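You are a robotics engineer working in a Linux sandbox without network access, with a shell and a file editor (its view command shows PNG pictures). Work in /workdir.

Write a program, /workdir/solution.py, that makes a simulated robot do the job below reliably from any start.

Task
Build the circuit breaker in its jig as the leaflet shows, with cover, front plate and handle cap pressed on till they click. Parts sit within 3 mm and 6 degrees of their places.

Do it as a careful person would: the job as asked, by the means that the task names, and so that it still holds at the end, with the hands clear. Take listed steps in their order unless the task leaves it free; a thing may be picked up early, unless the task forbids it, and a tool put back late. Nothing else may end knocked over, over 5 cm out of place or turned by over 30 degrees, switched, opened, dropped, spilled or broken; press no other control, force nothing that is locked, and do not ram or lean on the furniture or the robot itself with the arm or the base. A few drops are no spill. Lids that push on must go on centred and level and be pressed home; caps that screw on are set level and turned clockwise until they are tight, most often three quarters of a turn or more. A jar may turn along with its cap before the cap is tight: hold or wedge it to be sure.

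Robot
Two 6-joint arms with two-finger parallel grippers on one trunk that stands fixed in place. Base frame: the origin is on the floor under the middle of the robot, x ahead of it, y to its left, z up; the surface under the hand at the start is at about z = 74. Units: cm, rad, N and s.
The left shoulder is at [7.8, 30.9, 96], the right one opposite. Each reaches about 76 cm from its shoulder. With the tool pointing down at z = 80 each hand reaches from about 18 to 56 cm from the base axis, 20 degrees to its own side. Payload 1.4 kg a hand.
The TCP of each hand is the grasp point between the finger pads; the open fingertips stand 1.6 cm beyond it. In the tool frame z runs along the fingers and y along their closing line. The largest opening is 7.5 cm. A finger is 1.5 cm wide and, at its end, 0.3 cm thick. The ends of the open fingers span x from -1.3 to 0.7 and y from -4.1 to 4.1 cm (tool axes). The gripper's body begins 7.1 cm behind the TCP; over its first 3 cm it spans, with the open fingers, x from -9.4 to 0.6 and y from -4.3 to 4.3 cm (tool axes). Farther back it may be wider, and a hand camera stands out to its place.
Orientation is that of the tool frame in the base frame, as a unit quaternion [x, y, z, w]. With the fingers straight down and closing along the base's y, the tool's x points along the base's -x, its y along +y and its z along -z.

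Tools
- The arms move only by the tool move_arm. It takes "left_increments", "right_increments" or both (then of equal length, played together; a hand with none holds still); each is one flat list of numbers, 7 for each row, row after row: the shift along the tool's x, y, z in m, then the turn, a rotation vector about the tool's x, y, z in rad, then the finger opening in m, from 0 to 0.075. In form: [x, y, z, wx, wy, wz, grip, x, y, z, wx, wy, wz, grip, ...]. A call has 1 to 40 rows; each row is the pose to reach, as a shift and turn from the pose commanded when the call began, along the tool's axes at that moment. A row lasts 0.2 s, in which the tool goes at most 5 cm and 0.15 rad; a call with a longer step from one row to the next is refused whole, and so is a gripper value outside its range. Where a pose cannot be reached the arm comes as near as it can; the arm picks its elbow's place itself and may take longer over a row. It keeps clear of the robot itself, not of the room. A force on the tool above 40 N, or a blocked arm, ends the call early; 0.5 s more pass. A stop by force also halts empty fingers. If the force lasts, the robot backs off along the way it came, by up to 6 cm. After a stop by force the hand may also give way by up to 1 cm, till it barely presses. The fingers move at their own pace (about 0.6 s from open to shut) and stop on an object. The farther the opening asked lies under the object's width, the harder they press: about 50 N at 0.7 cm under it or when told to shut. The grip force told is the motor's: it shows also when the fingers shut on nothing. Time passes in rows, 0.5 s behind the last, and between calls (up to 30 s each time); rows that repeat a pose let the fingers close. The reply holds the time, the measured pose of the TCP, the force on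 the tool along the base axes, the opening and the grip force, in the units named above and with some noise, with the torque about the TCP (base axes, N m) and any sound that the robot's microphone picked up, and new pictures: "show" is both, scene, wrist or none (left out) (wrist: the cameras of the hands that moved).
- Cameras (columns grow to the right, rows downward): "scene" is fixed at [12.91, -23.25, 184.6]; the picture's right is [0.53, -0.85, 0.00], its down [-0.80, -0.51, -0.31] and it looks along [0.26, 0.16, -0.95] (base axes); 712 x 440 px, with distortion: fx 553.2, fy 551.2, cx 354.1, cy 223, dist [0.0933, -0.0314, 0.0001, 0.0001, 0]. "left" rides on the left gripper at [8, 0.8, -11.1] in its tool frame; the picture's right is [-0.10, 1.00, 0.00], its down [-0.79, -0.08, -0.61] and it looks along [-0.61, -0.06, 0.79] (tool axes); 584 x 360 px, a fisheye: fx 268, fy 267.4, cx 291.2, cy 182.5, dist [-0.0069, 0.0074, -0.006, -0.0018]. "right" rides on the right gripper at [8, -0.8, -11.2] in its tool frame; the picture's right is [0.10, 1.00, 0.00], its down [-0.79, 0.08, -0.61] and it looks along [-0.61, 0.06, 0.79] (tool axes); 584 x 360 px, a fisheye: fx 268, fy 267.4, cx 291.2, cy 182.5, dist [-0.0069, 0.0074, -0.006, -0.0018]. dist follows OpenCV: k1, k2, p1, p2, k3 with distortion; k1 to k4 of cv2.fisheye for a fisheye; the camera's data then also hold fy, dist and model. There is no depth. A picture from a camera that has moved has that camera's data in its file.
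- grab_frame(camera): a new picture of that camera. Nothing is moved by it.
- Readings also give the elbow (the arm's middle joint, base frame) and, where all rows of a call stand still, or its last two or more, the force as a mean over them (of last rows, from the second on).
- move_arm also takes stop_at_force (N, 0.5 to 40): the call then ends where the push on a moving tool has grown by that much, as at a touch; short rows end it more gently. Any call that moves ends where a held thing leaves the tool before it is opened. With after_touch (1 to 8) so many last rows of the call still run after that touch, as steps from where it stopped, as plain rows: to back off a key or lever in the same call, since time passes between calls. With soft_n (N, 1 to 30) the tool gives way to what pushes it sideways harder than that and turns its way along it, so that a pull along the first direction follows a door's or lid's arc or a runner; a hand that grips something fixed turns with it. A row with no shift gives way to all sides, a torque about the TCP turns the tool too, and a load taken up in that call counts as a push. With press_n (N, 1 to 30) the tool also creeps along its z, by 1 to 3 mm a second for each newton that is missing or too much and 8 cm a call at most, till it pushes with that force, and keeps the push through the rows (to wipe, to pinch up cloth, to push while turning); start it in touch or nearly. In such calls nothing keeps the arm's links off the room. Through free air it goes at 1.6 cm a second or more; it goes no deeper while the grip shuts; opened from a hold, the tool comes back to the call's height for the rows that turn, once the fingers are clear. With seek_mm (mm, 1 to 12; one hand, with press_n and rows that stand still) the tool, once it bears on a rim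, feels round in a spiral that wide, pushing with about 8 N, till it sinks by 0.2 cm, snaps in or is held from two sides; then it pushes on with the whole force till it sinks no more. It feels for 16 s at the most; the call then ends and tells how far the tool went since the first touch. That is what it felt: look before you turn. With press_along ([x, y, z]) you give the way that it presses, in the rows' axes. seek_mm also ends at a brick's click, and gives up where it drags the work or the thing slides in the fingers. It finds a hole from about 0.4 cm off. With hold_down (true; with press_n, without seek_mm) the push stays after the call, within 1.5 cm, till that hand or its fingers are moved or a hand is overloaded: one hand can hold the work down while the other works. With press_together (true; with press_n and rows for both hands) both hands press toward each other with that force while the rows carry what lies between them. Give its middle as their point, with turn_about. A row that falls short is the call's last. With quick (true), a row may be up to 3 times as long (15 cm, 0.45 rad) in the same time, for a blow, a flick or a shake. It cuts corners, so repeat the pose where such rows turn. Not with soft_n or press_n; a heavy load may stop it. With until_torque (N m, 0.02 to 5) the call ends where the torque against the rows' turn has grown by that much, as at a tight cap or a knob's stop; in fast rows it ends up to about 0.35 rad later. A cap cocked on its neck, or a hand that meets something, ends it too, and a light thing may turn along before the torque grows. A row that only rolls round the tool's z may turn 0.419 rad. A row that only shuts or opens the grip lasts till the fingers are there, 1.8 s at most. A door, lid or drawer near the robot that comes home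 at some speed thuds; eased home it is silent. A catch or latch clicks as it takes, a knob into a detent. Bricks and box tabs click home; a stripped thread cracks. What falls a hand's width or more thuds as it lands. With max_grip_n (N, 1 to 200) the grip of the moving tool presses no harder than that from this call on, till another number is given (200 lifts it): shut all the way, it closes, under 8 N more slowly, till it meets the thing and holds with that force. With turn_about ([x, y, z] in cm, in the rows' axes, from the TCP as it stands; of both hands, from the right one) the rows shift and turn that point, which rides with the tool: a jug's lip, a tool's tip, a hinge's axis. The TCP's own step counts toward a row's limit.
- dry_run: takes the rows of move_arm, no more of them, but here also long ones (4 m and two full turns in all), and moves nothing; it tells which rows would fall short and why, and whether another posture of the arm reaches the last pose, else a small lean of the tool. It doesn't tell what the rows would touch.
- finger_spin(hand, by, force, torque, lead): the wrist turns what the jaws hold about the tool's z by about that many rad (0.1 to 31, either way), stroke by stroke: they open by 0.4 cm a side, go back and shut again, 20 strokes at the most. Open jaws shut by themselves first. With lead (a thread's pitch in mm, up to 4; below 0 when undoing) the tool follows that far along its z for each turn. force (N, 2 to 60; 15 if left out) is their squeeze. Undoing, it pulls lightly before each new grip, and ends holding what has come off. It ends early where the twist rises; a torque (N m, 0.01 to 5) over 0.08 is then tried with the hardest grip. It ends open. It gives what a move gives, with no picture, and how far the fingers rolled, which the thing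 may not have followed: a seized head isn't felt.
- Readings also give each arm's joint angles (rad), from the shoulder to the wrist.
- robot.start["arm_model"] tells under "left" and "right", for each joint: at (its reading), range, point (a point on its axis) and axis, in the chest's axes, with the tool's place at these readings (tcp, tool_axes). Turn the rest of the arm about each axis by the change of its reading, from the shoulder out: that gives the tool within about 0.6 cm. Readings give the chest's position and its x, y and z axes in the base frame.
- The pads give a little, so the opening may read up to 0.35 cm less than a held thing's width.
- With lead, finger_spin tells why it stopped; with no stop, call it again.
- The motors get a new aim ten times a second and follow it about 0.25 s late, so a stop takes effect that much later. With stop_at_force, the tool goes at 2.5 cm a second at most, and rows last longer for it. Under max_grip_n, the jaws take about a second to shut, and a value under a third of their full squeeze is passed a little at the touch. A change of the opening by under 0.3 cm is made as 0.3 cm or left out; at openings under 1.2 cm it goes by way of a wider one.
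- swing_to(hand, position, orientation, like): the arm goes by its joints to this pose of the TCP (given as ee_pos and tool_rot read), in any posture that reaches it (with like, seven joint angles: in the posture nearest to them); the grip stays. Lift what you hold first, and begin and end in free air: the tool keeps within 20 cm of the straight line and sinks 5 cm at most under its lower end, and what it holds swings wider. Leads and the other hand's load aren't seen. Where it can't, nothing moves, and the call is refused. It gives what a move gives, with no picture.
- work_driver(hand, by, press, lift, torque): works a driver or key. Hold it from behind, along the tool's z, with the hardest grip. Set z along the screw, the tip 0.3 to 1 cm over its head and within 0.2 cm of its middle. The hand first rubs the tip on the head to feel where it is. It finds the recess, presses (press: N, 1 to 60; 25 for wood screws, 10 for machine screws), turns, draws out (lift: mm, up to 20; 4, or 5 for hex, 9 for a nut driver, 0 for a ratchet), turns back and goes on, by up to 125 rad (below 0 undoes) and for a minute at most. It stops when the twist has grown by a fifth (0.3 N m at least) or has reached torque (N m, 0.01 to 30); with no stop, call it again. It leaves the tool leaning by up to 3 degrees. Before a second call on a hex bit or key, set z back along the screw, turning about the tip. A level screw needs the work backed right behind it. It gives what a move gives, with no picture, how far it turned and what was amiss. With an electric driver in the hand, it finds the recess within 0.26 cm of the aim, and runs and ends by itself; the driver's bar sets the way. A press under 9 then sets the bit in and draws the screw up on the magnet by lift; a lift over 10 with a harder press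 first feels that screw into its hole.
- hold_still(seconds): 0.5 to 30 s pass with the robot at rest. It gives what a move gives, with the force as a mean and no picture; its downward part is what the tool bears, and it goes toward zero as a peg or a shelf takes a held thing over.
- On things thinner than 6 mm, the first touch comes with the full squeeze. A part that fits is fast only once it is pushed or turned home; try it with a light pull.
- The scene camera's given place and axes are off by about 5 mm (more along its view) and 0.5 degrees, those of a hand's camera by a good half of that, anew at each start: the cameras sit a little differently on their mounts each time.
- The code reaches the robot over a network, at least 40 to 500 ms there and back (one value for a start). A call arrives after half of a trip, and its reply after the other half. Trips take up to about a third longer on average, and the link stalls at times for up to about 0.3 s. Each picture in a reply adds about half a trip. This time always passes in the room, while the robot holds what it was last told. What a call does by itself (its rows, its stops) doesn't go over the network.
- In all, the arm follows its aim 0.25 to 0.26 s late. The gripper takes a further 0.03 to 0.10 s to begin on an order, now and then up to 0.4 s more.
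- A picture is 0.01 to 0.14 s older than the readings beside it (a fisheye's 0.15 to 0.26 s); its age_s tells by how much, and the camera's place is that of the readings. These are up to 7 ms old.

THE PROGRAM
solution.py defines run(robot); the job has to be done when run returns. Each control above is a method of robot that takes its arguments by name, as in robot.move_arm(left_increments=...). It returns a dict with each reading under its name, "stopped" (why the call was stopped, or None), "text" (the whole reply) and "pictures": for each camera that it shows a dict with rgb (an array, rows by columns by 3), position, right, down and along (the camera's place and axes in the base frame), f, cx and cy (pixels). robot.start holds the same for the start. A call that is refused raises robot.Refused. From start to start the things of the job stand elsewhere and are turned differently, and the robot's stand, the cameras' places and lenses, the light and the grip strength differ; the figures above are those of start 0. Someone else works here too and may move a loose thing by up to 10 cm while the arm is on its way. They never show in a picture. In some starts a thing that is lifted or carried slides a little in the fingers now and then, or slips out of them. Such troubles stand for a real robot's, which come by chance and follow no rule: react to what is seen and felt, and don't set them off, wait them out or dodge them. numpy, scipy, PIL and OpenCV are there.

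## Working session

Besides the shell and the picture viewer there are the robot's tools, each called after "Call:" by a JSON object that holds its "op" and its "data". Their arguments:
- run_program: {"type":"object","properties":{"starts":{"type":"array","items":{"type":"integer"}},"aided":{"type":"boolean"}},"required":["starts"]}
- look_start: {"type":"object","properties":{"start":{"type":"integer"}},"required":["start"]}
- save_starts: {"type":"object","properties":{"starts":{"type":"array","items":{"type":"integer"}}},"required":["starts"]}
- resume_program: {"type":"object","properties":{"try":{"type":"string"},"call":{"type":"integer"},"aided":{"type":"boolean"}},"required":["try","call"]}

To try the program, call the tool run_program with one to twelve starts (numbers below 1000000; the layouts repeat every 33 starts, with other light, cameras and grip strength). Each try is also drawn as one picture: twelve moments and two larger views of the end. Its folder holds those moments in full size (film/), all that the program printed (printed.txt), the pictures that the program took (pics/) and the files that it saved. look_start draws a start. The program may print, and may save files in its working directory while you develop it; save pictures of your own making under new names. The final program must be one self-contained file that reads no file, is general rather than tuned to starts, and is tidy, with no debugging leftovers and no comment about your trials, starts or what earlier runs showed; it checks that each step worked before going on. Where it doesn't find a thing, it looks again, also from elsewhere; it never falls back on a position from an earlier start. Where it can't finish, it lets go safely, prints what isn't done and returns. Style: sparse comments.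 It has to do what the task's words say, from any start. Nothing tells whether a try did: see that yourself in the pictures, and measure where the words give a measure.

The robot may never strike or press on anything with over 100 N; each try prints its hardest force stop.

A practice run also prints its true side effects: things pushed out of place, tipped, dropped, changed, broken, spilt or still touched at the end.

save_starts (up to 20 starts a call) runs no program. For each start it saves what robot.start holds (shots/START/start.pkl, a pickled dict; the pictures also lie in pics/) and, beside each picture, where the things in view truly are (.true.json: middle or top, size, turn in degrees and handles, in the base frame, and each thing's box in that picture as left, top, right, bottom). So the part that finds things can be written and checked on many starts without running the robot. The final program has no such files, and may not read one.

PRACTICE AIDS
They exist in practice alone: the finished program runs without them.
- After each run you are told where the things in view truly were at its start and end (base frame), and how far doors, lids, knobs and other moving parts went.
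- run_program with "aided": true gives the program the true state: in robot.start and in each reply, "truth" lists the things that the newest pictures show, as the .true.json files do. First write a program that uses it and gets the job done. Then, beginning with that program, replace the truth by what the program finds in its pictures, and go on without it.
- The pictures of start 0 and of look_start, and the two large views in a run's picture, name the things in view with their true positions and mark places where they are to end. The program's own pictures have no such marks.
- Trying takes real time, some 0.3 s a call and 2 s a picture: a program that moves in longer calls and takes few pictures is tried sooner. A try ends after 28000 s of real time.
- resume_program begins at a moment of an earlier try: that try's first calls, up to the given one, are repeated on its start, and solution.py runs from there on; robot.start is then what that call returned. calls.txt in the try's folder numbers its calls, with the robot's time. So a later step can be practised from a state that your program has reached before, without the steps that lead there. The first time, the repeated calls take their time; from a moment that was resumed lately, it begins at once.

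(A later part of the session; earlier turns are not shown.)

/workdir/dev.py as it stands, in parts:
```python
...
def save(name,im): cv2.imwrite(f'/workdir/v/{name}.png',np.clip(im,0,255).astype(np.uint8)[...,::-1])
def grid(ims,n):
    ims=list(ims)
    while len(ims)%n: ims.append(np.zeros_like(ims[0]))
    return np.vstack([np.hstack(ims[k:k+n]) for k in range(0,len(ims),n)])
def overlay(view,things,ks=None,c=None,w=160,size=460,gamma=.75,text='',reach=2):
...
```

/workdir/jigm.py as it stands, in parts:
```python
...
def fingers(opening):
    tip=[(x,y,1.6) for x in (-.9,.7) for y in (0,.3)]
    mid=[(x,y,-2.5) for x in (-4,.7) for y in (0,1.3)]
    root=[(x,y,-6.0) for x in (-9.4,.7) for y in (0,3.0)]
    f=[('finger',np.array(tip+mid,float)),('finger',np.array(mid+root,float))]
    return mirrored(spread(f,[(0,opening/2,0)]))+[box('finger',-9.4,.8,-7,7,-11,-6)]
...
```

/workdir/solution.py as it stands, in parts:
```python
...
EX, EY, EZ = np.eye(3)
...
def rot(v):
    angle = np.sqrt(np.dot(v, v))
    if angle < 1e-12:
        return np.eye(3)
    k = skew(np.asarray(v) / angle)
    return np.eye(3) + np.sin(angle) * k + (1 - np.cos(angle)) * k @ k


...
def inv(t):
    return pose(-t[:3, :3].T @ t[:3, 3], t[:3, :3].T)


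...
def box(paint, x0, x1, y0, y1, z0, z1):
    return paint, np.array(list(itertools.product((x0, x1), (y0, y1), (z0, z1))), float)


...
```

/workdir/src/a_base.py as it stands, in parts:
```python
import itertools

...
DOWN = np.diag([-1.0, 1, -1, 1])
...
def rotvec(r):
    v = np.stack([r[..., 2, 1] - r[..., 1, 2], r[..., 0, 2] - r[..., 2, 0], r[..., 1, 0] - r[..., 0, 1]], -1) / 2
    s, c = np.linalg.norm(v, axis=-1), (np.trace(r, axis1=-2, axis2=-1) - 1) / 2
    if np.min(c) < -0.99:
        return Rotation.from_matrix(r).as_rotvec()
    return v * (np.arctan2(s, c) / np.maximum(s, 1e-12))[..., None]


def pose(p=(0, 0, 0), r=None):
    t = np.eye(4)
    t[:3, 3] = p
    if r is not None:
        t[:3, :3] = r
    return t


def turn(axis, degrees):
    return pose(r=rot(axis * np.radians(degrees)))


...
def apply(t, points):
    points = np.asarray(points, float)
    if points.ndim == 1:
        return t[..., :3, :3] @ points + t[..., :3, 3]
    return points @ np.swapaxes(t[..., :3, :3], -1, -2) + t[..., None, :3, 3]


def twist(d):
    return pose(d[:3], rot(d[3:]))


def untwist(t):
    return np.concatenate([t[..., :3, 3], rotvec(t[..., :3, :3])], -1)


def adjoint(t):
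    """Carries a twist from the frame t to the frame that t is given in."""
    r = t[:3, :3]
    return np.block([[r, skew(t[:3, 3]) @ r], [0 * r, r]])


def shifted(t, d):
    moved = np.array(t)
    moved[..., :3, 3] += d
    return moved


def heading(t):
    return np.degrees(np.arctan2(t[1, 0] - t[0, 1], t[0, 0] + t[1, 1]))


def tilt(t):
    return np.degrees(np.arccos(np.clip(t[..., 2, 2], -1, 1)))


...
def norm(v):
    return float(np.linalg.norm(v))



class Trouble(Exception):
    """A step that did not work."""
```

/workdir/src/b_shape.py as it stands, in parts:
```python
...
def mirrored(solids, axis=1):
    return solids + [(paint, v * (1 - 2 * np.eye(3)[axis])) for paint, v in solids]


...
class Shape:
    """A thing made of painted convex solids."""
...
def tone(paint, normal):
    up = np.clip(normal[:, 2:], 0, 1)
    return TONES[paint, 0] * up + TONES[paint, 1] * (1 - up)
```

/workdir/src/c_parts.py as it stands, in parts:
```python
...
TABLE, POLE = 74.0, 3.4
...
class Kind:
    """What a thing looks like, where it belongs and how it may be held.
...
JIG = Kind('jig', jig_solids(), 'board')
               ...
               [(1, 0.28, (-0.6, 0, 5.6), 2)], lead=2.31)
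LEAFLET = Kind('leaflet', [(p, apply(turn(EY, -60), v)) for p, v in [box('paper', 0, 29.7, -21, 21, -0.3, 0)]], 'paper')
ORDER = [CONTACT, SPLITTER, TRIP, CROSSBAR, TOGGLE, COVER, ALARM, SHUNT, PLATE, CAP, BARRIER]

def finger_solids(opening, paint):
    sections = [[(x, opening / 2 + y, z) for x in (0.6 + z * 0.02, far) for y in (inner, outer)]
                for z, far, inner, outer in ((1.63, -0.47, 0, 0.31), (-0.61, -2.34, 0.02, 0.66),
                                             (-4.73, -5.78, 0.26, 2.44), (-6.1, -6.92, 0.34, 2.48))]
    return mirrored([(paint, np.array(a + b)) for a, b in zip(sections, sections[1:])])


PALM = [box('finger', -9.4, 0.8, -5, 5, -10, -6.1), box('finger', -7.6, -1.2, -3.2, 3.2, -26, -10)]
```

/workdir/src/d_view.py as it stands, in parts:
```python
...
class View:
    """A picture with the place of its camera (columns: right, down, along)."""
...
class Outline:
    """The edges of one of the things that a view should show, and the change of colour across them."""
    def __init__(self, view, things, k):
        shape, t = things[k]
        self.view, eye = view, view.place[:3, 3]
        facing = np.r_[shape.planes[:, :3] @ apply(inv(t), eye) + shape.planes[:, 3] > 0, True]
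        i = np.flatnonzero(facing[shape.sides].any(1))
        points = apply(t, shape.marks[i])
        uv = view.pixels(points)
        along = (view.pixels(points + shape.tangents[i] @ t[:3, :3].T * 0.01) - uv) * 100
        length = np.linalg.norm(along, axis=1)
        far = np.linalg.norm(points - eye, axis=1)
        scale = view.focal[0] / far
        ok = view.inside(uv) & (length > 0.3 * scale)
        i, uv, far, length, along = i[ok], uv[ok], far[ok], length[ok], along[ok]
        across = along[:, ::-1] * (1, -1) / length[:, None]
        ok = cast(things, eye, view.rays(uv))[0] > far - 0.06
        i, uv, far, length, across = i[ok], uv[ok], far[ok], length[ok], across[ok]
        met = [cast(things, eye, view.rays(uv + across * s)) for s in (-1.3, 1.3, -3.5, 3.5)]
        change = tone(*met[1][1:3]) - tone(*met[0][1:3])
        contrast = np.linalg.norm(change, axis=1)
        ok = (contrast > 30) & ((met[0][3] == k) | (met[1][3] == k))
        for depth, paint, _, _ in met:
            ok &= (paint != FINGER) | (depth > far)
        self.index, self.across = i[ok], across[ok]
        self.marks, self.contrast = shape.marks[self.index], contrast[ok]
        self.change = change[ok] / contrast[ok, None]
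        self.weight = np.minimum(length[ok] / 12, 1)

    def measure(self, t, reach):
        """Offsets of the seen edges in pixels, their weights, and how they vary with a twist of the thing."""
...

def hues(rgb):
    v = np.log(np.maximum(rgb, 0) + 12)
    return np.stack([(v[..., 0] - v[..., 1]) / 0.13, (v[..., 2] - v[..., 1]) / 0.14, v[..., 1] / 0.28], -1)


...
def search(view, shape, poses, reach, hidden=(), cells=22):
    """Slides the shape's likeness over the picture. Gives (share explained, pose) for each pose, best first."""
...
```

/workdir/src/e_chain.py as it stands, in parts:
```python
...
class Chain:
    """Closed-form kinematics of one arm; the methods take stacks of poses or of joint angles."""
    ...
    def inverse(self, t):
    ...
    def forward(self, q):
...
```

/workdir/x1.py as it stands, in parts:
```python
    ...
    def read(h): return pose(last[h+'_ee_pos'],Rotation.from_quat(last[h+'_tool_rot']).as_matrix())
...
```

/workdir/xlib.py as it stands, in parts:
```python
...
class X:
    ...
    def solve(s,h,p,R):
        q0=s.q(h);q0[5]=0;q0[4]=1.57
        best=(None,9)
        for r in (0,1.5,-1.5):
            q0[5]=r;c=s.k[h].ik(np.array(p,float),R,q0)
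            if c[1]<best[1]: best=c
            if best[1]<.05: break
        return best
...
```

```bash
cd /workdir && cat > src/f_arm.py <<'E'


# ---------------------------------------------------------------- an arm

SLIDING = np.array([4, 11, 6, 5.5, 5, 5.5]) / 1000  # how far a moving joint trails its command
STICKING = np.array([8, 17, 14, 11, 9, 9]) / 1000
OPEN = 7.5


class Arm:
    """One arm. Its errors: joint offsets (6), sag (4), place of its base (6) and of its camera (6)."""

    def __init__(self, robot, side):
        self.robot, self.side, self.chain = robot, side, Chain(robot.start, side)
        self.errors, self.lag, self.grip, self.held = np.zeros(22), np.zeros(6), OPEN, None
        self.note(robot.start)
        self.told_mount = self.mount = inv(self.reading) @ View(robot.start['pictures'][side]).told

    def note(self, reply):
        self.reading = pose(reply[self.side + '_ee_pos'], Rotation.from_quat(reply[self.side + '_tool_rot']).as_matrix())
        self.q, self.opening = self.chain.inverse(self.reading), reply[self.side + '_opening']
        self.force = np.array(reply[self.side + '_wrist_force'])

    def stand(self, errors):
        return pose(self.chain.base) @ twist(errors[10:16]) @ pose(-self.chain.base)

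    def true(self, q, errors=None, loads=None):
        errors = self.errors if errors is None else errors
        loads = self.chain.loads(q) if loads is None else loads
        return self.stand(errors) @ self.chain.forward(q + errors[:6] + loads * np.r_[0, errors[6:10], 0])

    def aim(self, t):
        """The joint readings at which the tool truly is at t."""
        q = bent = self.chain.inverse(inv(self.stand(self.errors)) @ t) - self.errors[:6]
        for _ in range(2):
            q = bent - self.chain.loads(q) * np.r_[0, self.errors[6:10], 0]
        return q

    def room(self, t):
        return self.chain.room(self.aim(t))

    @property
    def tool(self):
        return self.true(self.q)

    @property
    def eye(self):
        return twist(self.errors[16:]) @ self.mount

    def picture(self):
        view = View(self.robot.grab_frame(camera=self.side)['pictures'][self.side])
        view.arm, view.q, view.opening = self, self.chain.inverse(view.told @ inv(self.told_mount)), self.opening
        self.locate(view)
        return view

    def locate(self, view):
        view.tool = self.true(view.q)
        view.place = view.tool @ self.eye

    def play(self, path, grip=None, free=True, **options):
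        """Runs through these joint readings, one a row, leading each joint by its friction."""
        self.grip = self.grip if grip is None else float(np.clip(grip, 0, OPEN))
        for part in np.array_split(path, (len(path) + 39) // 40):
            before, origin, rows = self.q, inv(self.chain.forward(self.q + self.lag)), []
            lag, last = self.lag, self.q
            for q in part:
                moving = np.abs(q - last) > 0.0015
                lag, last = np.where(moving, np.sign(q - last) * SLIDING, lag), np.where(moving, q, last)
                step = untwist(origin @ self.chain.forward(q + lag))
                rows += [*step[:3] / 100, *step[3:], self.grip / 100]
            reply = self.robot.move_arm(**{self.side + '_increments': [float(v) for v in rows]}, **options)
            self.note(reply)
            self.lag = part[-1] + lag - self.q
            if free:
                slid = (np.abs(self.q - before) > 0.012) & (lag * (self.q - before) > 0)
                self.lag = np.where(slid, lag, np.clip(self.lag, -STICKING, STICKING))
            if reply['stopped']:
                self.lag = np.zeros(6)
                break
        return reply

    def timed(self, path, speed):
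        """Rows along a finely given path, easing in and out; speed in cm a row."""
        t = self.chain.forward(path)
        steps = untwist(inv(t[:-1]) @ t[1:])
        length = np.maximum(np.linalg.norm(steps[:, :3], axis=1), np.linalg.norm(steps[:, 3:], axis=1) * 30)
        along = np.r_[0, np.cumsum(length + 1e-9)]
        count = int(along[-1] / speed) + 1
        pace = np.r_[0.3, 0.65, np.ones(count - 1), 0.65, 0.3] if count > 1 else np.ones(1)
        marks = np.cumsum(pace) / pace.sum() * along[-1]
        return np.stack([np.interp(marks, along, joint) for joint in path.T], 1)

    def line(self, a, b):
        shift, swing = b[:3, 3] - a[:3, 3], rotvec(b[:3, :3] @ a[:3, :3].T)
        shares = np.linspace(0, 1, int(norm(shift) + 20 * norm(swing)) + 2)
        return self.aim(np.array([pose(a[:3, 3] + s * shift, rot(s * swing) @ a[:3, :3]) for s in shares]))

    def slide(self, t, speed=2.0, grip=None, rest=1, **options):
        rows = self.timed(self.line(self.tool, t), speed)
        return self.play(np.vstack([rows] + [rows[-1:]] * rest), grip, **options)

    def set_grip(self, opening, **options):
        self.play(np.tile(self.q, (3, 1)), opening, **options)
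E
cat > src/g_relief.py <<'E'


# ---------------------------------------------------------------- free room

def lattice(x0, x1, y0, y1, z0, z1, step):
    ticks = [np.linspace(a, b, int((b - a) / step + 0.9) + 1) for a, b in ((x0, x1), (y0, y1), (z0, z1))]
    points = np.array(list(itertools.product(*ticks)))
    return points[((points == (x0, y0, z0)) | (points == (x1, y1, z1))).any(1)]


FINGER_POINTS = np.array([(x, y, z) for z in np.r_[1.63:-1.5:-0.3, -2:-6.2:-0.7] for near, far, inner, outer in [finger_at(z)]
                          for x in np.linspace(far, near, int((near - far) / 0.3) + 2) for y in (inner, outer)])
HAND_POINTS = np.vstack([lattice(-9.4, 0.8, -4.6, 4.6, -10, -7, 1.6), lattice(6.3, 9.7, -2.4, 2.4, -13.5, -10, 1.6),
                         lattice(0.8, 6.3, -1, 1, -12, -10.5, 1.6), lattice(-8.5, 0, -4.5, 4.5, -26, -12, 2.5)])
BEAM = box('black', 0, 16.3, -43, 43, 0, 87)[1]


def finger_points(opening):
    half = FINGER_POINTS + (0, opening / 2, 0)
    return np.vstack([half, half * (1, -1, 1)])


class Relief:
    """The height of whatever stands over each spot of the table, each thing widened by its margin."""

    CELL, CORNER, SIZE = 0.1, np.array([0.0, -90.0]), (1100, 1800)

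    def __init__(self, things):
        self.fine = np.full(self.SIZE, TABLE, np.float32)
        solids = [(BEAM, 0)] + [(apply(place, v), margin) for shape, place, margin in things for v in shape.solids]
        for v, margin in sorted(solids, key=lambda s: s[0][:, 2].max()):
            hull = cv2.convexHull(((v[:, :2] - self.CORNER)[:, ::-1] * 16 / self.CELL).astype(np.int32))
            cv2.fillConvexPoly(self.fine, hull, float(v[:, 2].max()), shift=4)
            if margin >= self.CELL:
                cv2.polylines(self.fine, [hull], True, float(v[:, 2].max()), int(2 * margin / self.CELL), shift=4)
        self.wide = cv2.dilate(self.fine, np.ones((21, 21), np.uint8))

    def over(self, points, heights):
        cells = np.rint((points[..., :2] - self.CORNER) / self.CELL).astype(int)
        row, column = np.clip(cells[..., 0], 0, self.SIZE[0] - 1), np.clip(cells[..., 1], 0, self.SIZE[1] - 1)
        return (points[..., 2] - heights[row, column]).min(-1)

    def gap(self, tools, opening):
        """How far the hand could sink from each of these poses."""
        return np.minimum(self.over(apply(tools, finger_points(opening)), self.fine),
                          self.over(apply(tools, HAND_POINTS), self.wide) - 0.6)

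    def air(self, arm, tools):
        """The same, with a wide berth and with what the hand holds."""
        points = [HAND_POINTS, finger_points(max(arm.opening, arm.grip))[::5]]
        if arm.held:
            points.append(apply(arm.held.place, arm.held.kind.shape.marks[::4]))
        return self.over(apply(tools, np.vstack(points)), self.wide)


def route(arm, goal, relief):
    """A path of joint readings to a pose: up, across and down; drawn in on the way where need be."""
    start, chain = arm.tool, arm.chain
    for drawn_in, rise in itertools.product((False, True), (0, 1.5, 3, 5, 7, 10, 13, 17)):
        level = max(start[2, 3], goal[2, 3]) + rise
        for low in (True, False):
            tops = [shifted(t, EZ * (rise if low else level - t[2, 3])) for t in (start, goal)]
            stops = [arm.aim(t) for t in tops]
            if drawn_in:
                stops[1:1] = [chain.inverse(shifted(turn(EZ, np.degrees(q[0])) @ shifted(DOWN, (28, 0, 0)),
                                                    (*chain.base[:2], 100))) for q in stops]
            across = np.vstack([np.linspace(a, b, int(np.abs(a - b).max() * 40) + 2) for a, b in zip(stops, stops[1:])])
            if chain.room(across).min() > 0 and relief.air(arm, arm.true(across)).min() > 1.5:
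                return np.vstack([arm.line(start, tops[0]), across, arm.line(tops[1], goal)])
    raise Trouble('no free way for the %s hand' % arm.side)
E
python - <<'E'
p='src/c_parts.py';s=open(p).read()
a=s.index('def finger_solids(');b=s.index('PALM =')
s=s[:a]+'''SECTIONS = np.array([(-6.1, 0.48, -6.92, 0.34, 2.48), (-4.73, 0.51, -5.78, 0.26, 2.44),  # z, both x, both y of a finger
                     (-0.61, 0.59, -2.34, 0.02, 0.66), (1.63, 0.63, -0.47, 0, 0.31)])


def finger_at(z):
    return [np.interp(z, SECTIONS[:, 0], column) for column in SECTIONS.T[1:]]


def finger_solids(opening, paint):
    rings = [[(x, opening / 2 + y, s[0]) for x in s[1:3] for y in s[3:]] for s in SECTIONS]
    return mirrored([(paint, np.array(a + b)) for a, b in zip(rings, rings[1:])])


'''+s[b:]
s=s.replace('''LEAFLET = Kind('leaflet', [(p, apply(turn(EY, -60), v)) for p, v in [box('paper', 0, 29.7, -21, 21, -0.3, 0)]], 'paper')''',
'''LEAFLET = Kind('leaflet', [('paper', apply(turn(EY, -60), box('paper', 0, 29.7, -21, 21, -0.3, 0)[1]))], 'paper')
STAND = Shape([box('paper', x, 19, -21, 21, 0, min(1.73 * x + 1, 26)) for x in np.arange(0, 15, 0.5)], step=99)''')
open(p,'w').write(s)

p='src/d_view.py';s=open(p).read()
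s=s.replace('''        change = tone(*met[1][1:3]) - tone(*met[0][1:3])
''','''        shade = np.clip(0.7 + (points[ok0, 2:] - TABLE) * 0.3, 0.7, 1) if False else 1
        change = tone(*met[1][1:3]) - tone(*met[0][1:3])
''') if False else s
a=s.index('def hues(')
s=s[:a]+'''class Fit:
    """Where the edges put things[k]; spread says how far it may be from where it is given, in the axes of frame."""

    def __init__(self, view, things, k, spread, reaches, frame=None, guess=None):
        things, (shape, prior) = list(things), things[k]
        frame = pose(prior[:3, 3]) if frame is None else frame
        stiff = adjoint(inv(frame) @ prior) / np.array(spread)[:, None]
        stiff, t = stiff.T @ stiff, prior if guess is None else guess
        for n, reach in enumerate(reaches):
            if n % 2 == 0:
                things[k] = shape, t
                outline = Outline(view, things, k)
            offset, weight, slope = outline.measure(t, reach)
            step, away = np.zeros(6), untwist(inv(prior) @ t)
            for tolerance in (0.6, 0.6, 0.3, 0.3, 0.3, 0.3):
                w = weight / (1 + ((offset - slope @ step) / (reach * tolerance)) ** 2) ** 2 / (reach * 0.3) ** 2
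                info = slope.T @ (w[:, None] * slope)
                step = np.linalg.solve(info + stiff, slope.T @ (w * offset) - stiff @ away)
            t = t @ twist(step)
        offset = offset - slope @ step
        self.place, self.info, self.pull = t, info, slope.T @ (w * offset)
        self.seen = outline.weight.sum()
        self.score = ((np.abs(offset) < 1) * (weight > 0)) @ outline.weight / max(self.seen, 8)


'''+s[a:]
open(p,'w').write(s)
E
cat > t1.py <<'E'
from dev import *
F=Shape(finger_solids(7.5,'finger')+PALM)
ims=[]
def ground(view,shape,t):
    eye,c=view.place[:3,3],apply(t,shape.centre)
    c=eye+(c-eye)*(TABLE+shape.centre[2]-eye[2])/(c[2]-eye[2])
    r=turn(EZ,heading(t));return shifted(r,c-apply(r,shape.centre))
for s in range(0,33,2):
    st=start(s);R=[];t0=time.time()
    for h in ('left','right'):
        v=View(st['pictures'][h]);v.tool=pose(st[h+'_ee_pos'],Rotation.from_quat(st[h+'_tool_rot']).as_matrix())
        for x in (40,55):
            for y in (-22,-8,6):
                sc,t=search(v,JIG.shape,[pose((x,y,74))],9,[(F,v.tool)])[0];R.append((sc,ground(v,JIG.shape,t),v))
    sc,t,v=max(R,key=lambda r:r[0])
    sc,t=search(v,JIG.shape,[shifted(t,EZ*z)@turn(EZ,a) for a in (-8,0,8) for z in (-2,0,2)],3,[(F,v.tool)])[0]
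    f=Fit(v,[(JIG.shape,t),(F,v.tool)],0,(2,2,2,.08,.08,.08),(8,6,4,3,2,2))
    print(s,round(sc,2),f.place[:3,3],round(f.score,2),int(f.seen),round(time.time()-t0,1))
    ims.append(overlay(v,[(JIG.shape,f.place),(F,v.tool)],[0],w=220,size=330,text=s))
save('a',grid(ims,5))
E
python t1.py
```

```text
0 0.88 [46.135 -5.822 75.3  ] 0.82 369 0.8
2 0.41 [52.278 -7.621 70.98 ] 0.75 323 0.8
4 1.03 [45.295 -4.655 74.332] 0.8 892 0.9
6 1.17 [ 50.117 -19.543  73.894] 0.82 775 1.0
8 0.83 [44.017 -5.95  73.68 ] 0.77 817 1.0
10 0.91 [ 44.859 -15.883  73.919] 0.75 362 0.8
12 0.91 [ 41.557 -10.166  74.123] 0.8 764 0.8
14 0.9 [ 40.991 -15.508  74.233] 0.77 1004 0.8
16 0.54 [ 46.68  -14.437  72.152] 0.7 334 0.7
18 0.82 [44.854 -5.8   72.859] 0.77 780 0.8
20 0.49 [43.585 -1.593 71.487] 0.69 740 0.8
22 0.74 [50.522 -5.35  73.318] 0.73 352 0.7
24 0.73 [44.101 -5.352 72.565] 0.78 662 0.8
26 0.97 [39.422 -9.904 74.283] 0.81 970 1.0
28 0.75 [ 46.599 -12.41   72.794] 0.82 317 0.8
30 0.94 [ 49.022 -17.634  75.751] 0.72 321 0.8
32 0.91 [58.797 -3.085 73.846] 0.82 299 0.9
```

View /workdir/v/a.png

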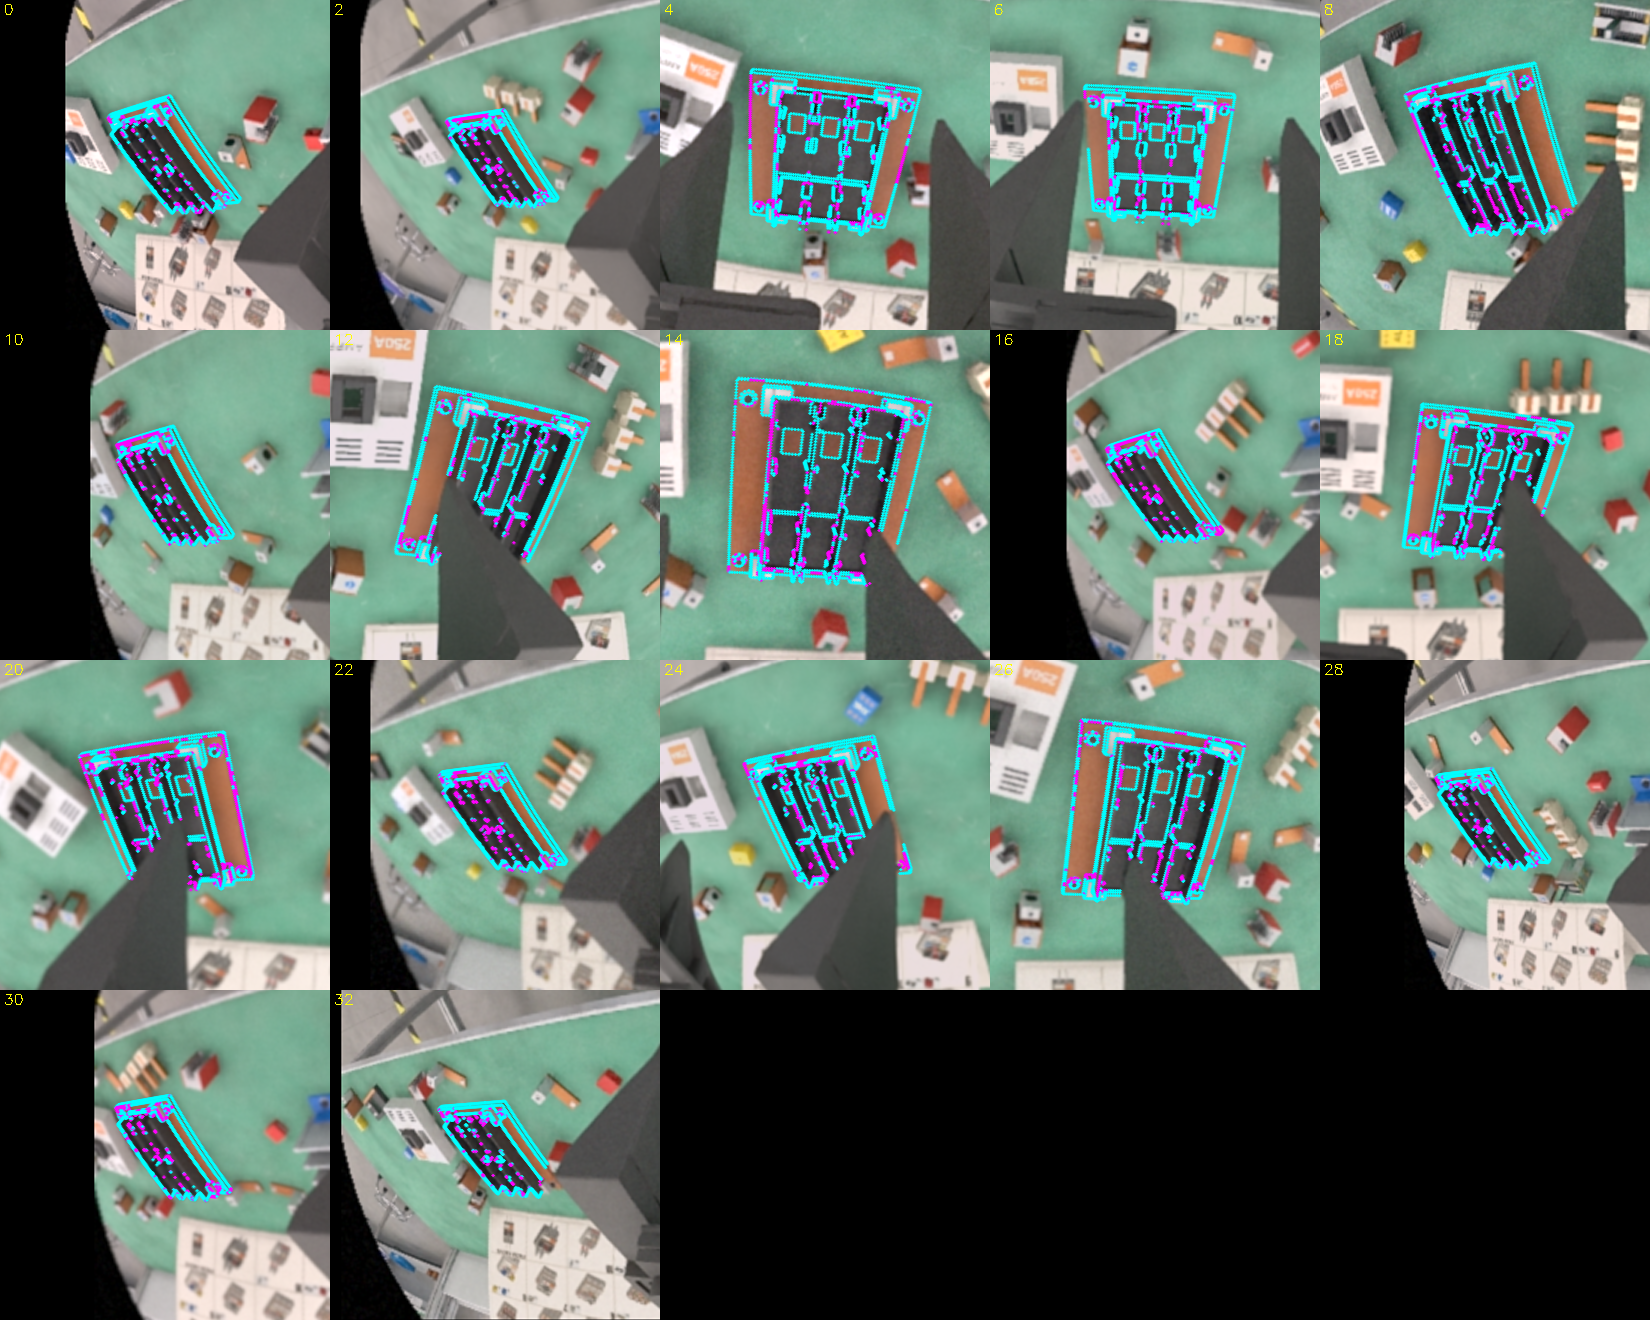

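```bash
cd /workdir && cat > src/h_world.py <<'E'


# ---------------------------------------------------------------- what stands where

ERRORS = np.r_[[0.05] * 6, [0.02] * 4, [1] * 3, [0.01] * 3, [0.04] * 3, [0.003] * 3]
STANDING = (0.3, 0.3, 0.12, 0.006, 0.006, 0.08)


@functools.lru_cache(40)
def hand(opening, paint='finger'):
    return Shape(finger_solids(opening, paint) + PALM)


class Thing:
    def __init__(self, kind, place, seat=None):
        self.kind, self.place, self.seat = kind, place, seat

    @property
    def middle(self):
        return apply(self.place, self.kind.shape.centre)


class Sighting:
    """A thing's place as one picture gives it, with the weight that this has for the calibration."""

    def __init__(self, view, thing, fit):
        self.arm, self.q, self.thing, self.back = view.arm, view.q, thing, inv(fit.place) @ view.place
        blur = np.linalg.inv(fit.info + np.diag([1, 1, 1, 25, 25, 25]))
        self.pull = blur @ fit.pull
        tool = adjoint(inv(fit.place) @ view.tool) * np.r_[[0.05] * 3, [0.002] * 3]
        size = thing.kind.shape.radius
        depth = np.r_[self.back[:3, 3] * 0.03 / size, 0, 0, 0]
        own = np.diag(np.r_[[0.02] * 3, [0.03 / size] * 3] ** 2)
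        self.white = np.linalg.cholesky(np.linalg.inv(blur + tool @ tool.T + np.outer(depth, depth) + own)).T


def nudged(places, step):
    moved = shifted(places, (step[0], step[1], 0))
    moved[..., :3, :3] = rot(EZ * step[2]) @ places[..., :3, :3]
    return moved


class World:
    """The things on the table and the errors of the arms, both worked out from the hands' pictures."""

    def __init__(self, robot):
        self.arms = [Arm(robot, 'left'), Arm(robot, 'right')]
        self.things, self.sightings = [], []

    def all(self, kind):
        return [t for t in self.things if t.kind is kind]

    def scene(self, view, skip=()):
        shapes = [(t.kind.shape, t.place) for t in self.things if t not in skip]
        return shapes + [(hand(round(view.opening, 1)), view.tool)]

    def relief(self, skip=()):
        return Relief([(STAND if t.kind is LEAFLET else t.kind.shape, t.place, 0.1 if t.kind is JIG or t.seat else 0.3)
                       for t in self.things if t not in skip])

    def fit(self, view, thing, spread=STANDING, reaches=(4, 3, 2, 2), guess=None):
        shapes = [(thing.kind.shape, thing.place)] + self.scene(view, [thing])
        return Fit(view, shapes, 0, spread, reaches, guess=guess)

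    def solve(self, rounds=2):
        things = list({id(s.thing): s.thing for s in self.sightings}.values())
        size = 44 + 3 * len(things)
        stiff = np.r_[1 / ERRORS ** 2, 1 / ERRORS ** 2, np.full(size - 44, 0.01)]
        for _ in range(rounds):
            a, b = np.diag(stiff), -stiff * np.r_[self.arms[0].errors, self.arms[1].errors, np.zeros(size - 44)]
            for first, arm in zip((0, 22), self.arms):
                mine = [s for s in self.sightings if s.arm is arm]
                if not mine:
                    continue
                q, back, pull, white, places = map(np.array, zip(*[(s.q, s.back, s.pull, s.white, s.thing.place) for s in mine]))
                loads, columns = arm.chain.loads(q), 44 + 3 * np.array([things.index(s.thing) for s in mine])

                def misses(errors, at):
                    eyes = arm.true(q, errors, loads) @ twist(errors[16:]) @ arm.mount
                    return np.einsum('nij,nj->ni', white, untwist(back @ inv(eyes) @ at) - pull)

                miss, slope = misses(arm.errors, places), np.zeros((len(mine), 6, size))
                for i, step in enumerate(np.eye(22) * 1e-5):
                    slope[:, :, first + i] = (misses(arm.errors + step, places) - miss) * 1e5
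                for i, step in enumerate(np.eye(3) * 1e-5):
                    slope[np.arange(len(mine)), :, columns + i] = (misses(arm.errors, nudged(places, step)) - miss) * 1e5
                weight = (1 + (miss ** 2).sum(1) / 12) ** -0.5
                slope, miss = (slope * weight[:, None, None]).reshape(-1, size), (miss * weight[:, None]).ravel()
                a, b = a + slope.T @ slope, b - slope.T @ miss
            step = np.linalg.solve(a, b)
            for first, arm in zip((0, 22), self.arms):
                arm.errors = arm.errors + step[first:first + 22]
            for thing, move in zip(things, step[44:].reshape(-1, 3)):
                thing.place = nudged(thing.place, move)

    # ------------------------------------------------------------ moving about

    def travel(self, arm, goal, grip=None, speed=4.0):
        for other in self.arms:
            if other is not arm:
                self.park(other)
        self.drive(arm, goal, grip, speed)

    def drive(self, arm, goal, grip=None, speed=4.0):
        for _ in range(3):
            rows = arm.timed(route(arm, goal, self.relief()), speed)
            stopped = arm.play(np.vstack([rows, rows[-1:]]), grip)['stopped']
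            if norm(arm.tool[:3, 3] - goal[:3, 3]) < 1 and not stopped:
                return
        raise Trouble('the %s hand does not get where it should' % arm.side)

    def park(self, arm):
        outward = 60 * np.sign(arm.chain.base[1])
        if abs(np.degrees(arm.q[0]) - outward) > 10:
            self.drive(arm, shifted(turn(EZ, outward) @ shifted(DOWN, (30, 0, 0)), (*arm.chain.base[:2], 98)))

    def viewpoint(self, arm, target, far, roll=0, lean=0):
        """A pose from which the hand's camera has a clear sight of the target."""
        relief, (x, y, _) = self.relief(), target - arm.chain.base
        for back, more in itertools.product((0, 5, 10), (0, 10, -10, 20, -20, 30, 40)):
            t = turn(EZ, np.degrees(np.arctan2(y, x))) @ turn(EY, -lean - more) @ DOWN @ turn(EZ, roll)
            t = shifted(t, target - apply(t, arm.mount[:3, 3] + (far + back) * np.array([-0.31, 0, 0.95])))
            if arm.room(t) > 0.1 and relief.air(arm, t) > 4 and t[2, 3] > TABLE + 10:
                return t

    def look(self, arm, target, far, roll=0, lean=0):
        goal = self.viewpoint(arm, np.array(target, float), far, roll, lean)
        if goal is None:
            return []
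        self.travel(arm, goal)
        return [arm.picture()]
E
cat > src/i_find.py <<'E'


# ---------------------------------------------------------------- finding things

SURVEY = {'right': [(34, -50), (54, -46), (58, -20), (36, -22)], 'left': [(36, 12), (58, 10), (54, 36), (34, 38)]}


def grounded(view, shape, t, rest=np.eye(4)):
    """The place on the table, on the same line of sight."""
    eye, middle = view.place[:3, 3], apply(t, shape.centre)
    level = turn(EZ, heading(t @ inv(rest))) @ rest
    height = TABLE + apply(rest, shape.centre)[2]
    return shifted(level, eye + (middle - eye) * (height - eye[2]) / (middle[2] - eye[2]) - apply(level, shape.centre))


def find_mount(arm, views):
    """Corrects the camera's place on the hand from the outline of the fingers."""
    shifts = []
    for view in views:
        view.place = arm.told_mount
        fit = Fit(view, [(hand(round(view.opening, 1), 'black'), np.eye(4))], 0, np.r_[[0.3] * 3, [0.006] * 3],
                  (10, 8, 6, 4, 3, 2), pose(view.place[:3, 3]))
        shifts.append(untwist(fit.place))
    arm.mount = inv(twist(np.median(shifts, 0))) @ arm.told_mount


def sight_jig(world, view, near, reach):
    view.arm.locate(view)
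    hidden = world.scene(view, world.things)
    near = grounded(view, JIG.shape, search(view, JIG.shape, [near], reach, hidden)[0][1])
    near = search(view, JIG.shape, [shifted(near, EZ * z) @ turn(EZ, a) for a in (-8, 0, 8) for z in (-2, 0, 2)], 2, hidden)[0][1]
    fit = Fit(view, [(JIG.shape, near)] + hidden, 0, (2, 2, 2, 0.08, 0.08, 0.08), (8, 6, 4, 3, 2, 2))
    if fit.score > 0.6 and fit.seen > 300:
        if not world.all(JIG):
            world.things.append(Thing(JIG, grounded(view, JIG.shape, fit.place)))
        world.sightings.append(Sighting(view, world.all(JIG)[0], fit))
        world.solve(6)
        return True


def find_jig(world, views):
    found = []
    for view in views:
        view.arm.locate(view)
        for x, y in itertools.product((38, 54), (-28, -12, 4)):
            score, t = search(view, JIG.shape, [pose((x, y, TABLE))], 10, world.scene(view))[0]
            found.append((score, view, grounded(view, JIG.shape, t)))
    return any(sight_jig(world, view, t, 3) for _, view, t in sorted(found, key=lambda f: -f[0])[:4])


def survey(world):
    """Pictures of the whole table, and of the jig from several sides to learn the errors of the arms."""
    views = []
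    for arm in world.arms[::-1]:
        mine = [v for x, y in SURVEY[arm.side] for v in world.look(arm, (x, y, TABLE), 31)]
        find_mount(arm, mine)
        if not world.all(JIG) and not find_jig(world, mine):
            mine += [v for y in (-30, -10, 10) for v in world.look(arm, (46, y, TABLE), 36, 30)]
            if not find_jig(world, mine):
                raise Trouble('the jig is not to be seen')
        jig = world.all(JIG)[0]
        for far, roll, lean in ((28, 0, 0), (24, 80, 0), (22, 0, 20), (24, -80, 0)):
            for view in world.look(arm, jig.middle, far, roll, lean):
                sight_jig(world, view, jig.place, 7)
                mine.append(view)
        views += mine
    return views
E
sed -i 's/^import itertools/import functools\nimport itertools/' src/a_base.py
cat > devlog.py <<'E'


import pickle, time, traceback
class Tap:
    def __init__(s, robot): s.r=robot;s.start=robot.start;s.Refused=robot.Refused;s.log=[];s.extra={}
    def __getattr__(s, name):
        def call(**kw):
            r=getattr(s.r,name)(**kw);s.log.append((name,kw,dict(r)));return r
        return call
    def dump(s): pickle.dump(dict(start=dict(s.start),log=s.log,extra=s.extra),open('log.pkl','wb'))
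_run=run
def run(robot):
    global TAP
    TAP=Tap(robot);t0=time.time();c0=time.process_time()
    try: _run(TAP)
    except Exception: traceback.print_exc(file=__import__('sys').stdout)
    print('calls',len(TAP.log),'pictures',sum(n=='grab_frame' for n,_,_ in TAP.log),'real',round(time.time()-t0),'cpu',round(time.process_time()-c0))
    TAP.dump()
E
cat > x2.py <<'E'


def run(robot):
    np.set_printoptions(precision=2,suppress=True,linewidth=170)
    world=World(robot);views=survey(world)
    for a in world.arms: print(a.side,np.degrees(a.errors[:10]),a.errors[10:13],(a.mount-a.told_mount)[:3,3])
    print(world.things[0].place[:3,3],heading(world.things[0].place),len(world.sightings))
E
cat build.sh; cat > build.sh <<'E'
#!/bin/bash
cd /workdir; cat src/*.py "$@" > solution.py
E
./build.sh x2.py devlog.py
cat > fake.py <<'E'
from dev import *
class Fake:
    class Refused(Exception): pass
    def __init__(s,n):
        s.start=start(n);s.r={k:v for k,v in s.start.items() if k!='pictures'};s.n=0
        s.T={h:pose(s.r[h+'_ee_pos'],Rotation.from_quat(s.r[h+'_tool_rot']).as_matrix()) for h in('left','right')}
        s.M={h:inv(s.T[h])@View(s.start['pictures'][h]).told for h in s.T}
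    def move_arm(s,**kw):
        for h in s.T:
            if h+'_increments' in kw:
                R=np.reshape(kw[h+'_increments'],(-1,7));assert len(R)<=40;P=np.eye(4)
                for r in R:
                    Q=pose(r[:3]*100,rot(r[3:6]));d=untwist(inv(P)@Q);P=Q;assert norm(d[:3])<5 and norm(d[3:])<.15,d
                s.T[h]=s.T[h]@Q;s.r[h+'_ee_pos']=s.T[h][:3,3];s.r[h+'_tool_rot']=Rotation.from_matrix(s.T[h][:3,:3]).as_quat();s.r[h+'_opening']=r[6]*100
                print(h,len(R),s.T[h][:3,3],round(tilt(s.T[h])))
        s.r['stopped']=None;return s.r
    def grab_frame(s,camera):
        p=dict(s.start['pictures'][camera]);C=s.T[camera]@s.M[camera];p.update(position=C[:3,3],right=C[:3,0],down=C[:3,1],along=C[:3,2]);return dict(pictures={camera:p})
if __name__=='__main__':
  for n in (0,13):
    w=World(Fake(n));w.things.append(Thing(JIG,pose((55,-20,74)) if n else pose((40,-5,74))))
    sight_jig.__code__=(lambda *a:None).__code__
    survey(w)
E
python fake.py
```

```text
#!/bin/sh
# usage: build.sh [extra.py]
cat src/*.py $1 > solution.py
left 12 [21.004 56.023 97.841] 179
right 11 [ 33.232 -48.781  92.102] 180
right 9 [ 49.697 -43.19   91.766] 171
right 10 [ 53.341 -20.196  91.836] 170
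right 9 [ 34.255 -21.348  92.677] 179
right 9 [39.164 -4.923 90.279] 179
right 15 [41.255 -5.062 87.714] 179
right 15 [37.924 -5.524 85.091] 160
right 15 [38.88  -4.523 86.493] 179
right 28 [ 20.266 -55.835  98.134] 180
left 17 [33.721 12.028 91.648] 179
left 9 [50.816 12.089 91.119] 159
left 10 [49.071 34.817 92.905] 169
left 2 [49.59  34.172 91.006] 171
left 2 [49.186 34.71  92.851] 169
left 9 [32.725 36.783 92.197] 180
left 15 [36.366 -2.546 91.235] 171
left 15 [39.503 -4.361 88.544] 180
left 15 [37.387 -3.051 86.736] 159
left 15 [38.554 -4.267 87.788] 171
left 17 [20.838 56.12  97.841] 179
right 12 [ 32.944 -48.57   91.844] 179
right 9 [ 49.964 -43.378  92.119] 170
right 10 [ 53.287 -20.246  91.734] 170
right 9 [ 34.237 -21.375  92.661] 179
right 9 [ 51.293 -20.32   90.677] 171
right 15 [ 54.034 -20.172  88.659] 169
right 15 [ 52.174 -19.45   85.707] 160
right 15 [ 51.932 -20.121  86.922] 171
right 24 [ 20.517 -55.643  97.899] 179
left 17 [34.245 11.987 91.774] 179
left 9 [50.916 12.256 91.207] 159
left 10 [49.05  34.827 92.851] 169
left 2 [49.55  34.335 90.962] 171
left 9 [32.441 36.653 92.911] 179
left 19 [ 46.386 -13.084  87.185] 140
left 15 [ 48.911 -12.638  90.092] 151
left 15 [ 47.748 -13.199  88.187] 139
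left 15 [ 50.009 -14.231  84.513] 141
left 2 [ 50.309 -14.581  87.125] 139
left 2 [ 49.988 -14.256  84.471] 141Traceback (most recent call last):
  File "/workdir/fake.py", line 23, in <module>
    survey(w)
    ~~~~~~^^^
  File "/workdir/src/i_find.py", line 63, in survey
    for view in world.look(arm, jig.middle, far, roll, lean):
                ~~~~~~~~~~^^^^^^^^^^^^^^^^^^^^^^^^^^^^^^^^^^
  File "/workdir/src/h_world.py", line 130, in look
    self.travel(arm, goal)
    ~~~~~~~~~~~^^^^^^^^^^^
  File "/workdir/src/h_world.py", line 102, in travel
    self.drive(arm, goal, grip, speed)
    ~~~~~~~~~~^^^^^^^^^^^^^^^^^^^^^^^^
  File "/workdir/src/h_world.py", line 110, in drive
    raise Trouble('the %s hand does not get where it should' % arm.side)
dev.Trouble: the left hand does not get where it should
```

```bash
cd /workdir && sed -i 's/goal\[:3, 3\]) < 1 and not stopped/goal[:3, 3]) < 1.5 and not stopped/' src/h_world.py && sed -i 's/^class Fake:/SLIDING*=0\nclass Fake:/' fake.py && python fake.py | tail -3 && ./build.sh x2.py devlog.py
```

```text
left 15 [ 49.097 -12.763  90.227] 150
left 15 [ 47.463 -13.287  87.249] 140
left 15 [ 50.159 -14.428  85.796] 140
```

Call:
{"op": "run_program", "data": {"starts": [13,2,31]}}

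```text
start 13: the program ran to its end; ended at 70 s after 34 calls; force stops 0; side effects: none; picture: runs/010_start13/film.png
truly, at the start (base frame, cm): fixed contact middle [41.9, 28.5, 75.7], turned -78.0 degrees; splitter pack middle [56.9, 18.7, 76.0], turned -30.0 degrees; trip unit middle [68.2, 7.6, 76.2], turned -166.0 degrees; fixed contact middle [38.4, 5.5, 75.7], turned -25.0 degrees; splitter pack middle [42.1, -2.8, 76.0], turned -107.0 degrees; trip unit middle [68.4, -19.0, 76.2], turned 102.0 degrees; fixed contact middle [60.4, 10.0, 75.7], turned -131.0 degrees; splitter pack middle [78.7, 18.0, 76.0], turned -42.0 degrees; trip unit middle [38.5, -22.4, 76.2], turned 4.0 degrees; contact crossbar middle [44.0, 19.4, 75.3], turned 5.0 degrees; toggle mechanism middle [42.0, 37.2, 77.8], turned 28.0 degrees; alarm switch middle [40.0, -11.2, 75.1], turned 126.0 degrees; shunt release middle [47.1, -48.0, 75.1], turned 76.0 degrees; phase barrier middle [51.1, 29.0, 77.3], turned 0.0 degrees; phase barrier middle [53.7, 29.0, 77.3], turned 0.0 degrees; phase barrier middle [56.3, 29.0, 77.3], turned 0.0 degrees
truly, at the end (base frame, cm): fixed contact middle [41.9, 28.5, 75.7], turned -78.0 degrees; splitter pack middle [56.9, 18.7, 76.0], turned -30.0 degrees; trip unit middle [68.2, 7.6, 76.2], turned -166.0 degrees; fixed contact middle [38.4, 5.5, 75.7], turned -25.0 degrees; splitter pack middle [42.1, -2.8, 76.0], turned -107.0 degrees; trip unit middle [68.4, -19.0, 76.2], turned 102.0 degrees; fixed contact middle [60.4, 10.0, 75.7], turned -131.0 degrees; splitter pack middle [78.7, 18.0, 76.0], turned -42.0 degrees; trip unit middle [38.5, -22.4, 76.2], turned 4.0 degrees; contact crossbar middle [44.0, 19.4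, 75.3], turned 5.0 degrees; toggle mechanism middle [42.0, 37.2, 77.8], turned 28.0 degrees; alarm switch middle [40.0, -11.2, 75.1], turned 126.0 degrees; shunt release middle [47.1, -48.0, 75.1], turned 76.0 degrees; phase barrier middle [51.1, 29.0, 77.3], turned 0.0 degrees; phase barrier middle [53.7, 29.0, 77.3], turned 0.0 degrees; phase barrier middle [56.3, 29.0, 77.3], turned 0.0 degrees
left [-0.98 -0.67  0.17 -1.32  0.34 -1.51 -0.38 -0.2  -0.23  0.05] [-0.11  0.28  0.12] [-0.   -0.09  0.58]
right [ 0.01  0.96 -2.47  4.8   3.25 -1.11 -0.16  0.21  0.11 -0.02] [ 0.11 -0.28 -0.01] [-0.22 -0.15  0.42]
[54.75 -5.87 74.  ] -0.39587547731926076 9
calls 34 pictures 16 real 61 cpu 6

start 2: the program ran to its end; ended at 68 s after 34 calls; force stops 0; side effects: none; picture: runs/010_start2/film.png
truly, at the start (base frame, cm): fixed contact middle [37.1, 32.1, 75.7], turned -166.0 degrees; splitter pack middle [58.7, 8.8, 76.0], turned 22.0 degrees; trip unit middle [67.8, 7.9, 76.2], turned -31.0 degrees; fixed contact middle [52.0, 3.0, 75.7], turned -28.0 degrees; splitter pack middle [40.5, 14.6, 76.0], turned -52.0 degrees; trip unit middle [62.9, -21.1, 76.2], turned 67.0 degrees; fixed contact middle [60.3, 34.2, 75.7], turned -162.0 degrees; splitter pack middle [34.5, 18.3, 76.0], turned -133.0 degrees; trip unit middle [60.0, -36.4, 76.2], turned 176.0 degrees; contact crossbar middle [38.9, 2.6, 75.3], turned -115.0 degrees; toggle mechanism middle [60.4, 17.6, 77.8], turned -171.0 degrees; alarm switch middle [66.0, -13.4, 75.1], turned 92.0 degrees; shunt release middle [52.7, -27.6, 75.1], turned 91.0 degrees; phase barrier middle [46.1, 24.0, 77.3], turned 0.0 degrees; phase barrier middle [48.7, 24.0, 77.3], turned 0.0 degrees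; phase barrier middle [51.3, 24.0, 77.3], turned 0.0 degrees
truly, at the end (base frame, cm): fixed contact middle [37.1, 32.1, 75.7], turned -166.0 degrees; splitter pack middle [58.7, 8.8, 76.0], turned 22.0 degrees; trip unit middle [67.8, 7.9, 76.2], turned -31.0 degrees; fixed contact middle [52.0, 3.0, 75.7], turned -28.0 degrees; splitter pack middle [40.5, 14.6, 76.0], turned -52.0 degrees; trip unit middle [62.9, -21.1, 76.2], turned 67.0 degrees; fixed contact middle [60.3, 34.2, 75.7], turned -162.0 degrees; splitter pack middle [34.5, 18.3, 76.0], turned -133.0 degrees; trip unit middle [60.0, -36.4, 76.2], turned 176.0 degrees; contact crossbar middle [38.9, 2.6, 75.3], turned -115.0 degrees; toggle mechanism middle [60.4, 17.6, 77.8], turned -171.0 degrees; alarm switch middle [66.0, -13.4, 75.1], turned 92.0 degrees; shunt release middle [52.7, -27.6, 75.1], turned 91.0 degrees; phase barrier middle [46.1, 24.0, 77.3], turned 0.0 degrees; phase barrier middle [48.7, 24.0, 77.3], turned 0.0 degrees; phase barrier middle [51.3, 24.0, 77.3], turned 0.0 degrees
left [ 0.5  -0.35  0.4   2.19  0.34  1.89 -0.26  0.1  -0.01  0.06] [0.19 0.03 0.03] [ 0.14 -0.11 -0.23]
right [ 1.13 -1.07  1.11 -1.07  1.44 -2.47 -0.06 -0.14 -0.35 -0.01] [-0.19 -0.03 -0.18] [-0.2  -0.29 -0.17]
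[49.64 -9.69 74.  ] 1.0740344656445393 9
calls 34 pictures 16 real 60 cpu 6

start 31: the program ran to its end; ended at 75 s after 34 calls; force stops 0; side effects: none; picture: runs/010_start31/film.png
truly, at the start (base frame, cm): fixed contact middle [53.1, -0.3, 75.7], turned -22.0 degrees; splitter pack middle [32.9, 2.7, 76.0], turned 55.0 degrees; trip unit middle [55.0, -15.2, 76.2], turned 127.0 degrees; fixed contact middle [41.3, 9.0, 75.7], turned 53.0 degrees; splitter pack middle [53.1, -6.6, 76.0], turned -25.0 degrees; trip unit middle [29.7, -27.5, 76.2], turned -83.0 degrees; fixed contact middle [25.1, -15.6, 75.7], turned -7.0 degrees; splitter pack middle [38.6, 2.2, 76.0], turned 169.0 degrees; trip unit middle [45.0, -38.6, 76.2], turned -180.0 degrees; contact crossbar middle [30.4, 11.3, 75.3], turned -36.0 degrees; toggle mechanism middle [48.4, 15.6, 77.8], turned -21.0 degrees; alarm switch middle [23.7, -28.1, 75.1], turned -98.0 degrees; shunt release middle [37.6, -52.1, 75.1], turned -91.0 degrees; phase barrier middle [36.1, 24.0, 77.3], turned 0.0 degrees; phase barrier middle [38.7, 24.0, 77.3], turned 0.0 degrees; phase barrier middle [41.3, 24.0, 77.3], turned 0.0 degrees
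truly, at the end (base frame, cm): fixed contact middle [53.1, -0.3, 75.7], turned -22.0 degrees; splitter pack middle [32.9, 2.7, 76.0], turned 55.0 degrees; trip unit middle [55.0, -15.2, 76.2], turned 127.0 degrees; fixed contact middle [41.3, 9.0, 75.7], turned 53.0 degrees; splitter pack middle [53.1, -6.6, 76.0], turned -25.0 degrees; trip unit middle [29.7, -27.5, 76.2], turned -83.0 degrees; fixed contact middle [25.1, -15.6, 75.7], turned -7.0 degrees; splitter pack middle [38.6, 2.2, 76.0], turned 169.0 degrees; trip unit middle [45.0, -38.6, 76.2], turned -180.0 degrees; contact crossbar middle [30.4, 11.3, 75.3], turned -36.0 degrees; toggle mechanism middle [48.4, 15.6, 77.8], turned -21.0 degrees; alarm switch middle [23.7, -28.1, 75.1], turned -98.0 degrees; shunt release middle [37.6, -52.1, 75.1], turned -91.0 degrees; phase barrier middle [36.1, 24.0, 77.3], turned 0.0 degrees; phase barrier middle [38.7, 24.0, 77.3], turned 0.0 degrees; phase barrier middle [41.3, 24.0, 77.3], turned 0.0 degrees
left [ 0.83  0.55 -0.54  3.49 -0.2   3.53 -0.21 -0.13 -0.2  -0.02] [0.26 0.41 0.34] [-0.1   0.26 -0.3 ]
right [ 1.36 -0.44  0.81 -1.61 -1.77  0.45 -0.01 -0.14 -0.39 -0.02] [-0.26 -0.41  0.52] [-0.22 -0.16 -0.1 ]
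[39.25 -9.13 74.  ] 1.6752709654211277 9
calls 34 pictures 16 real 64 cpu 6
```

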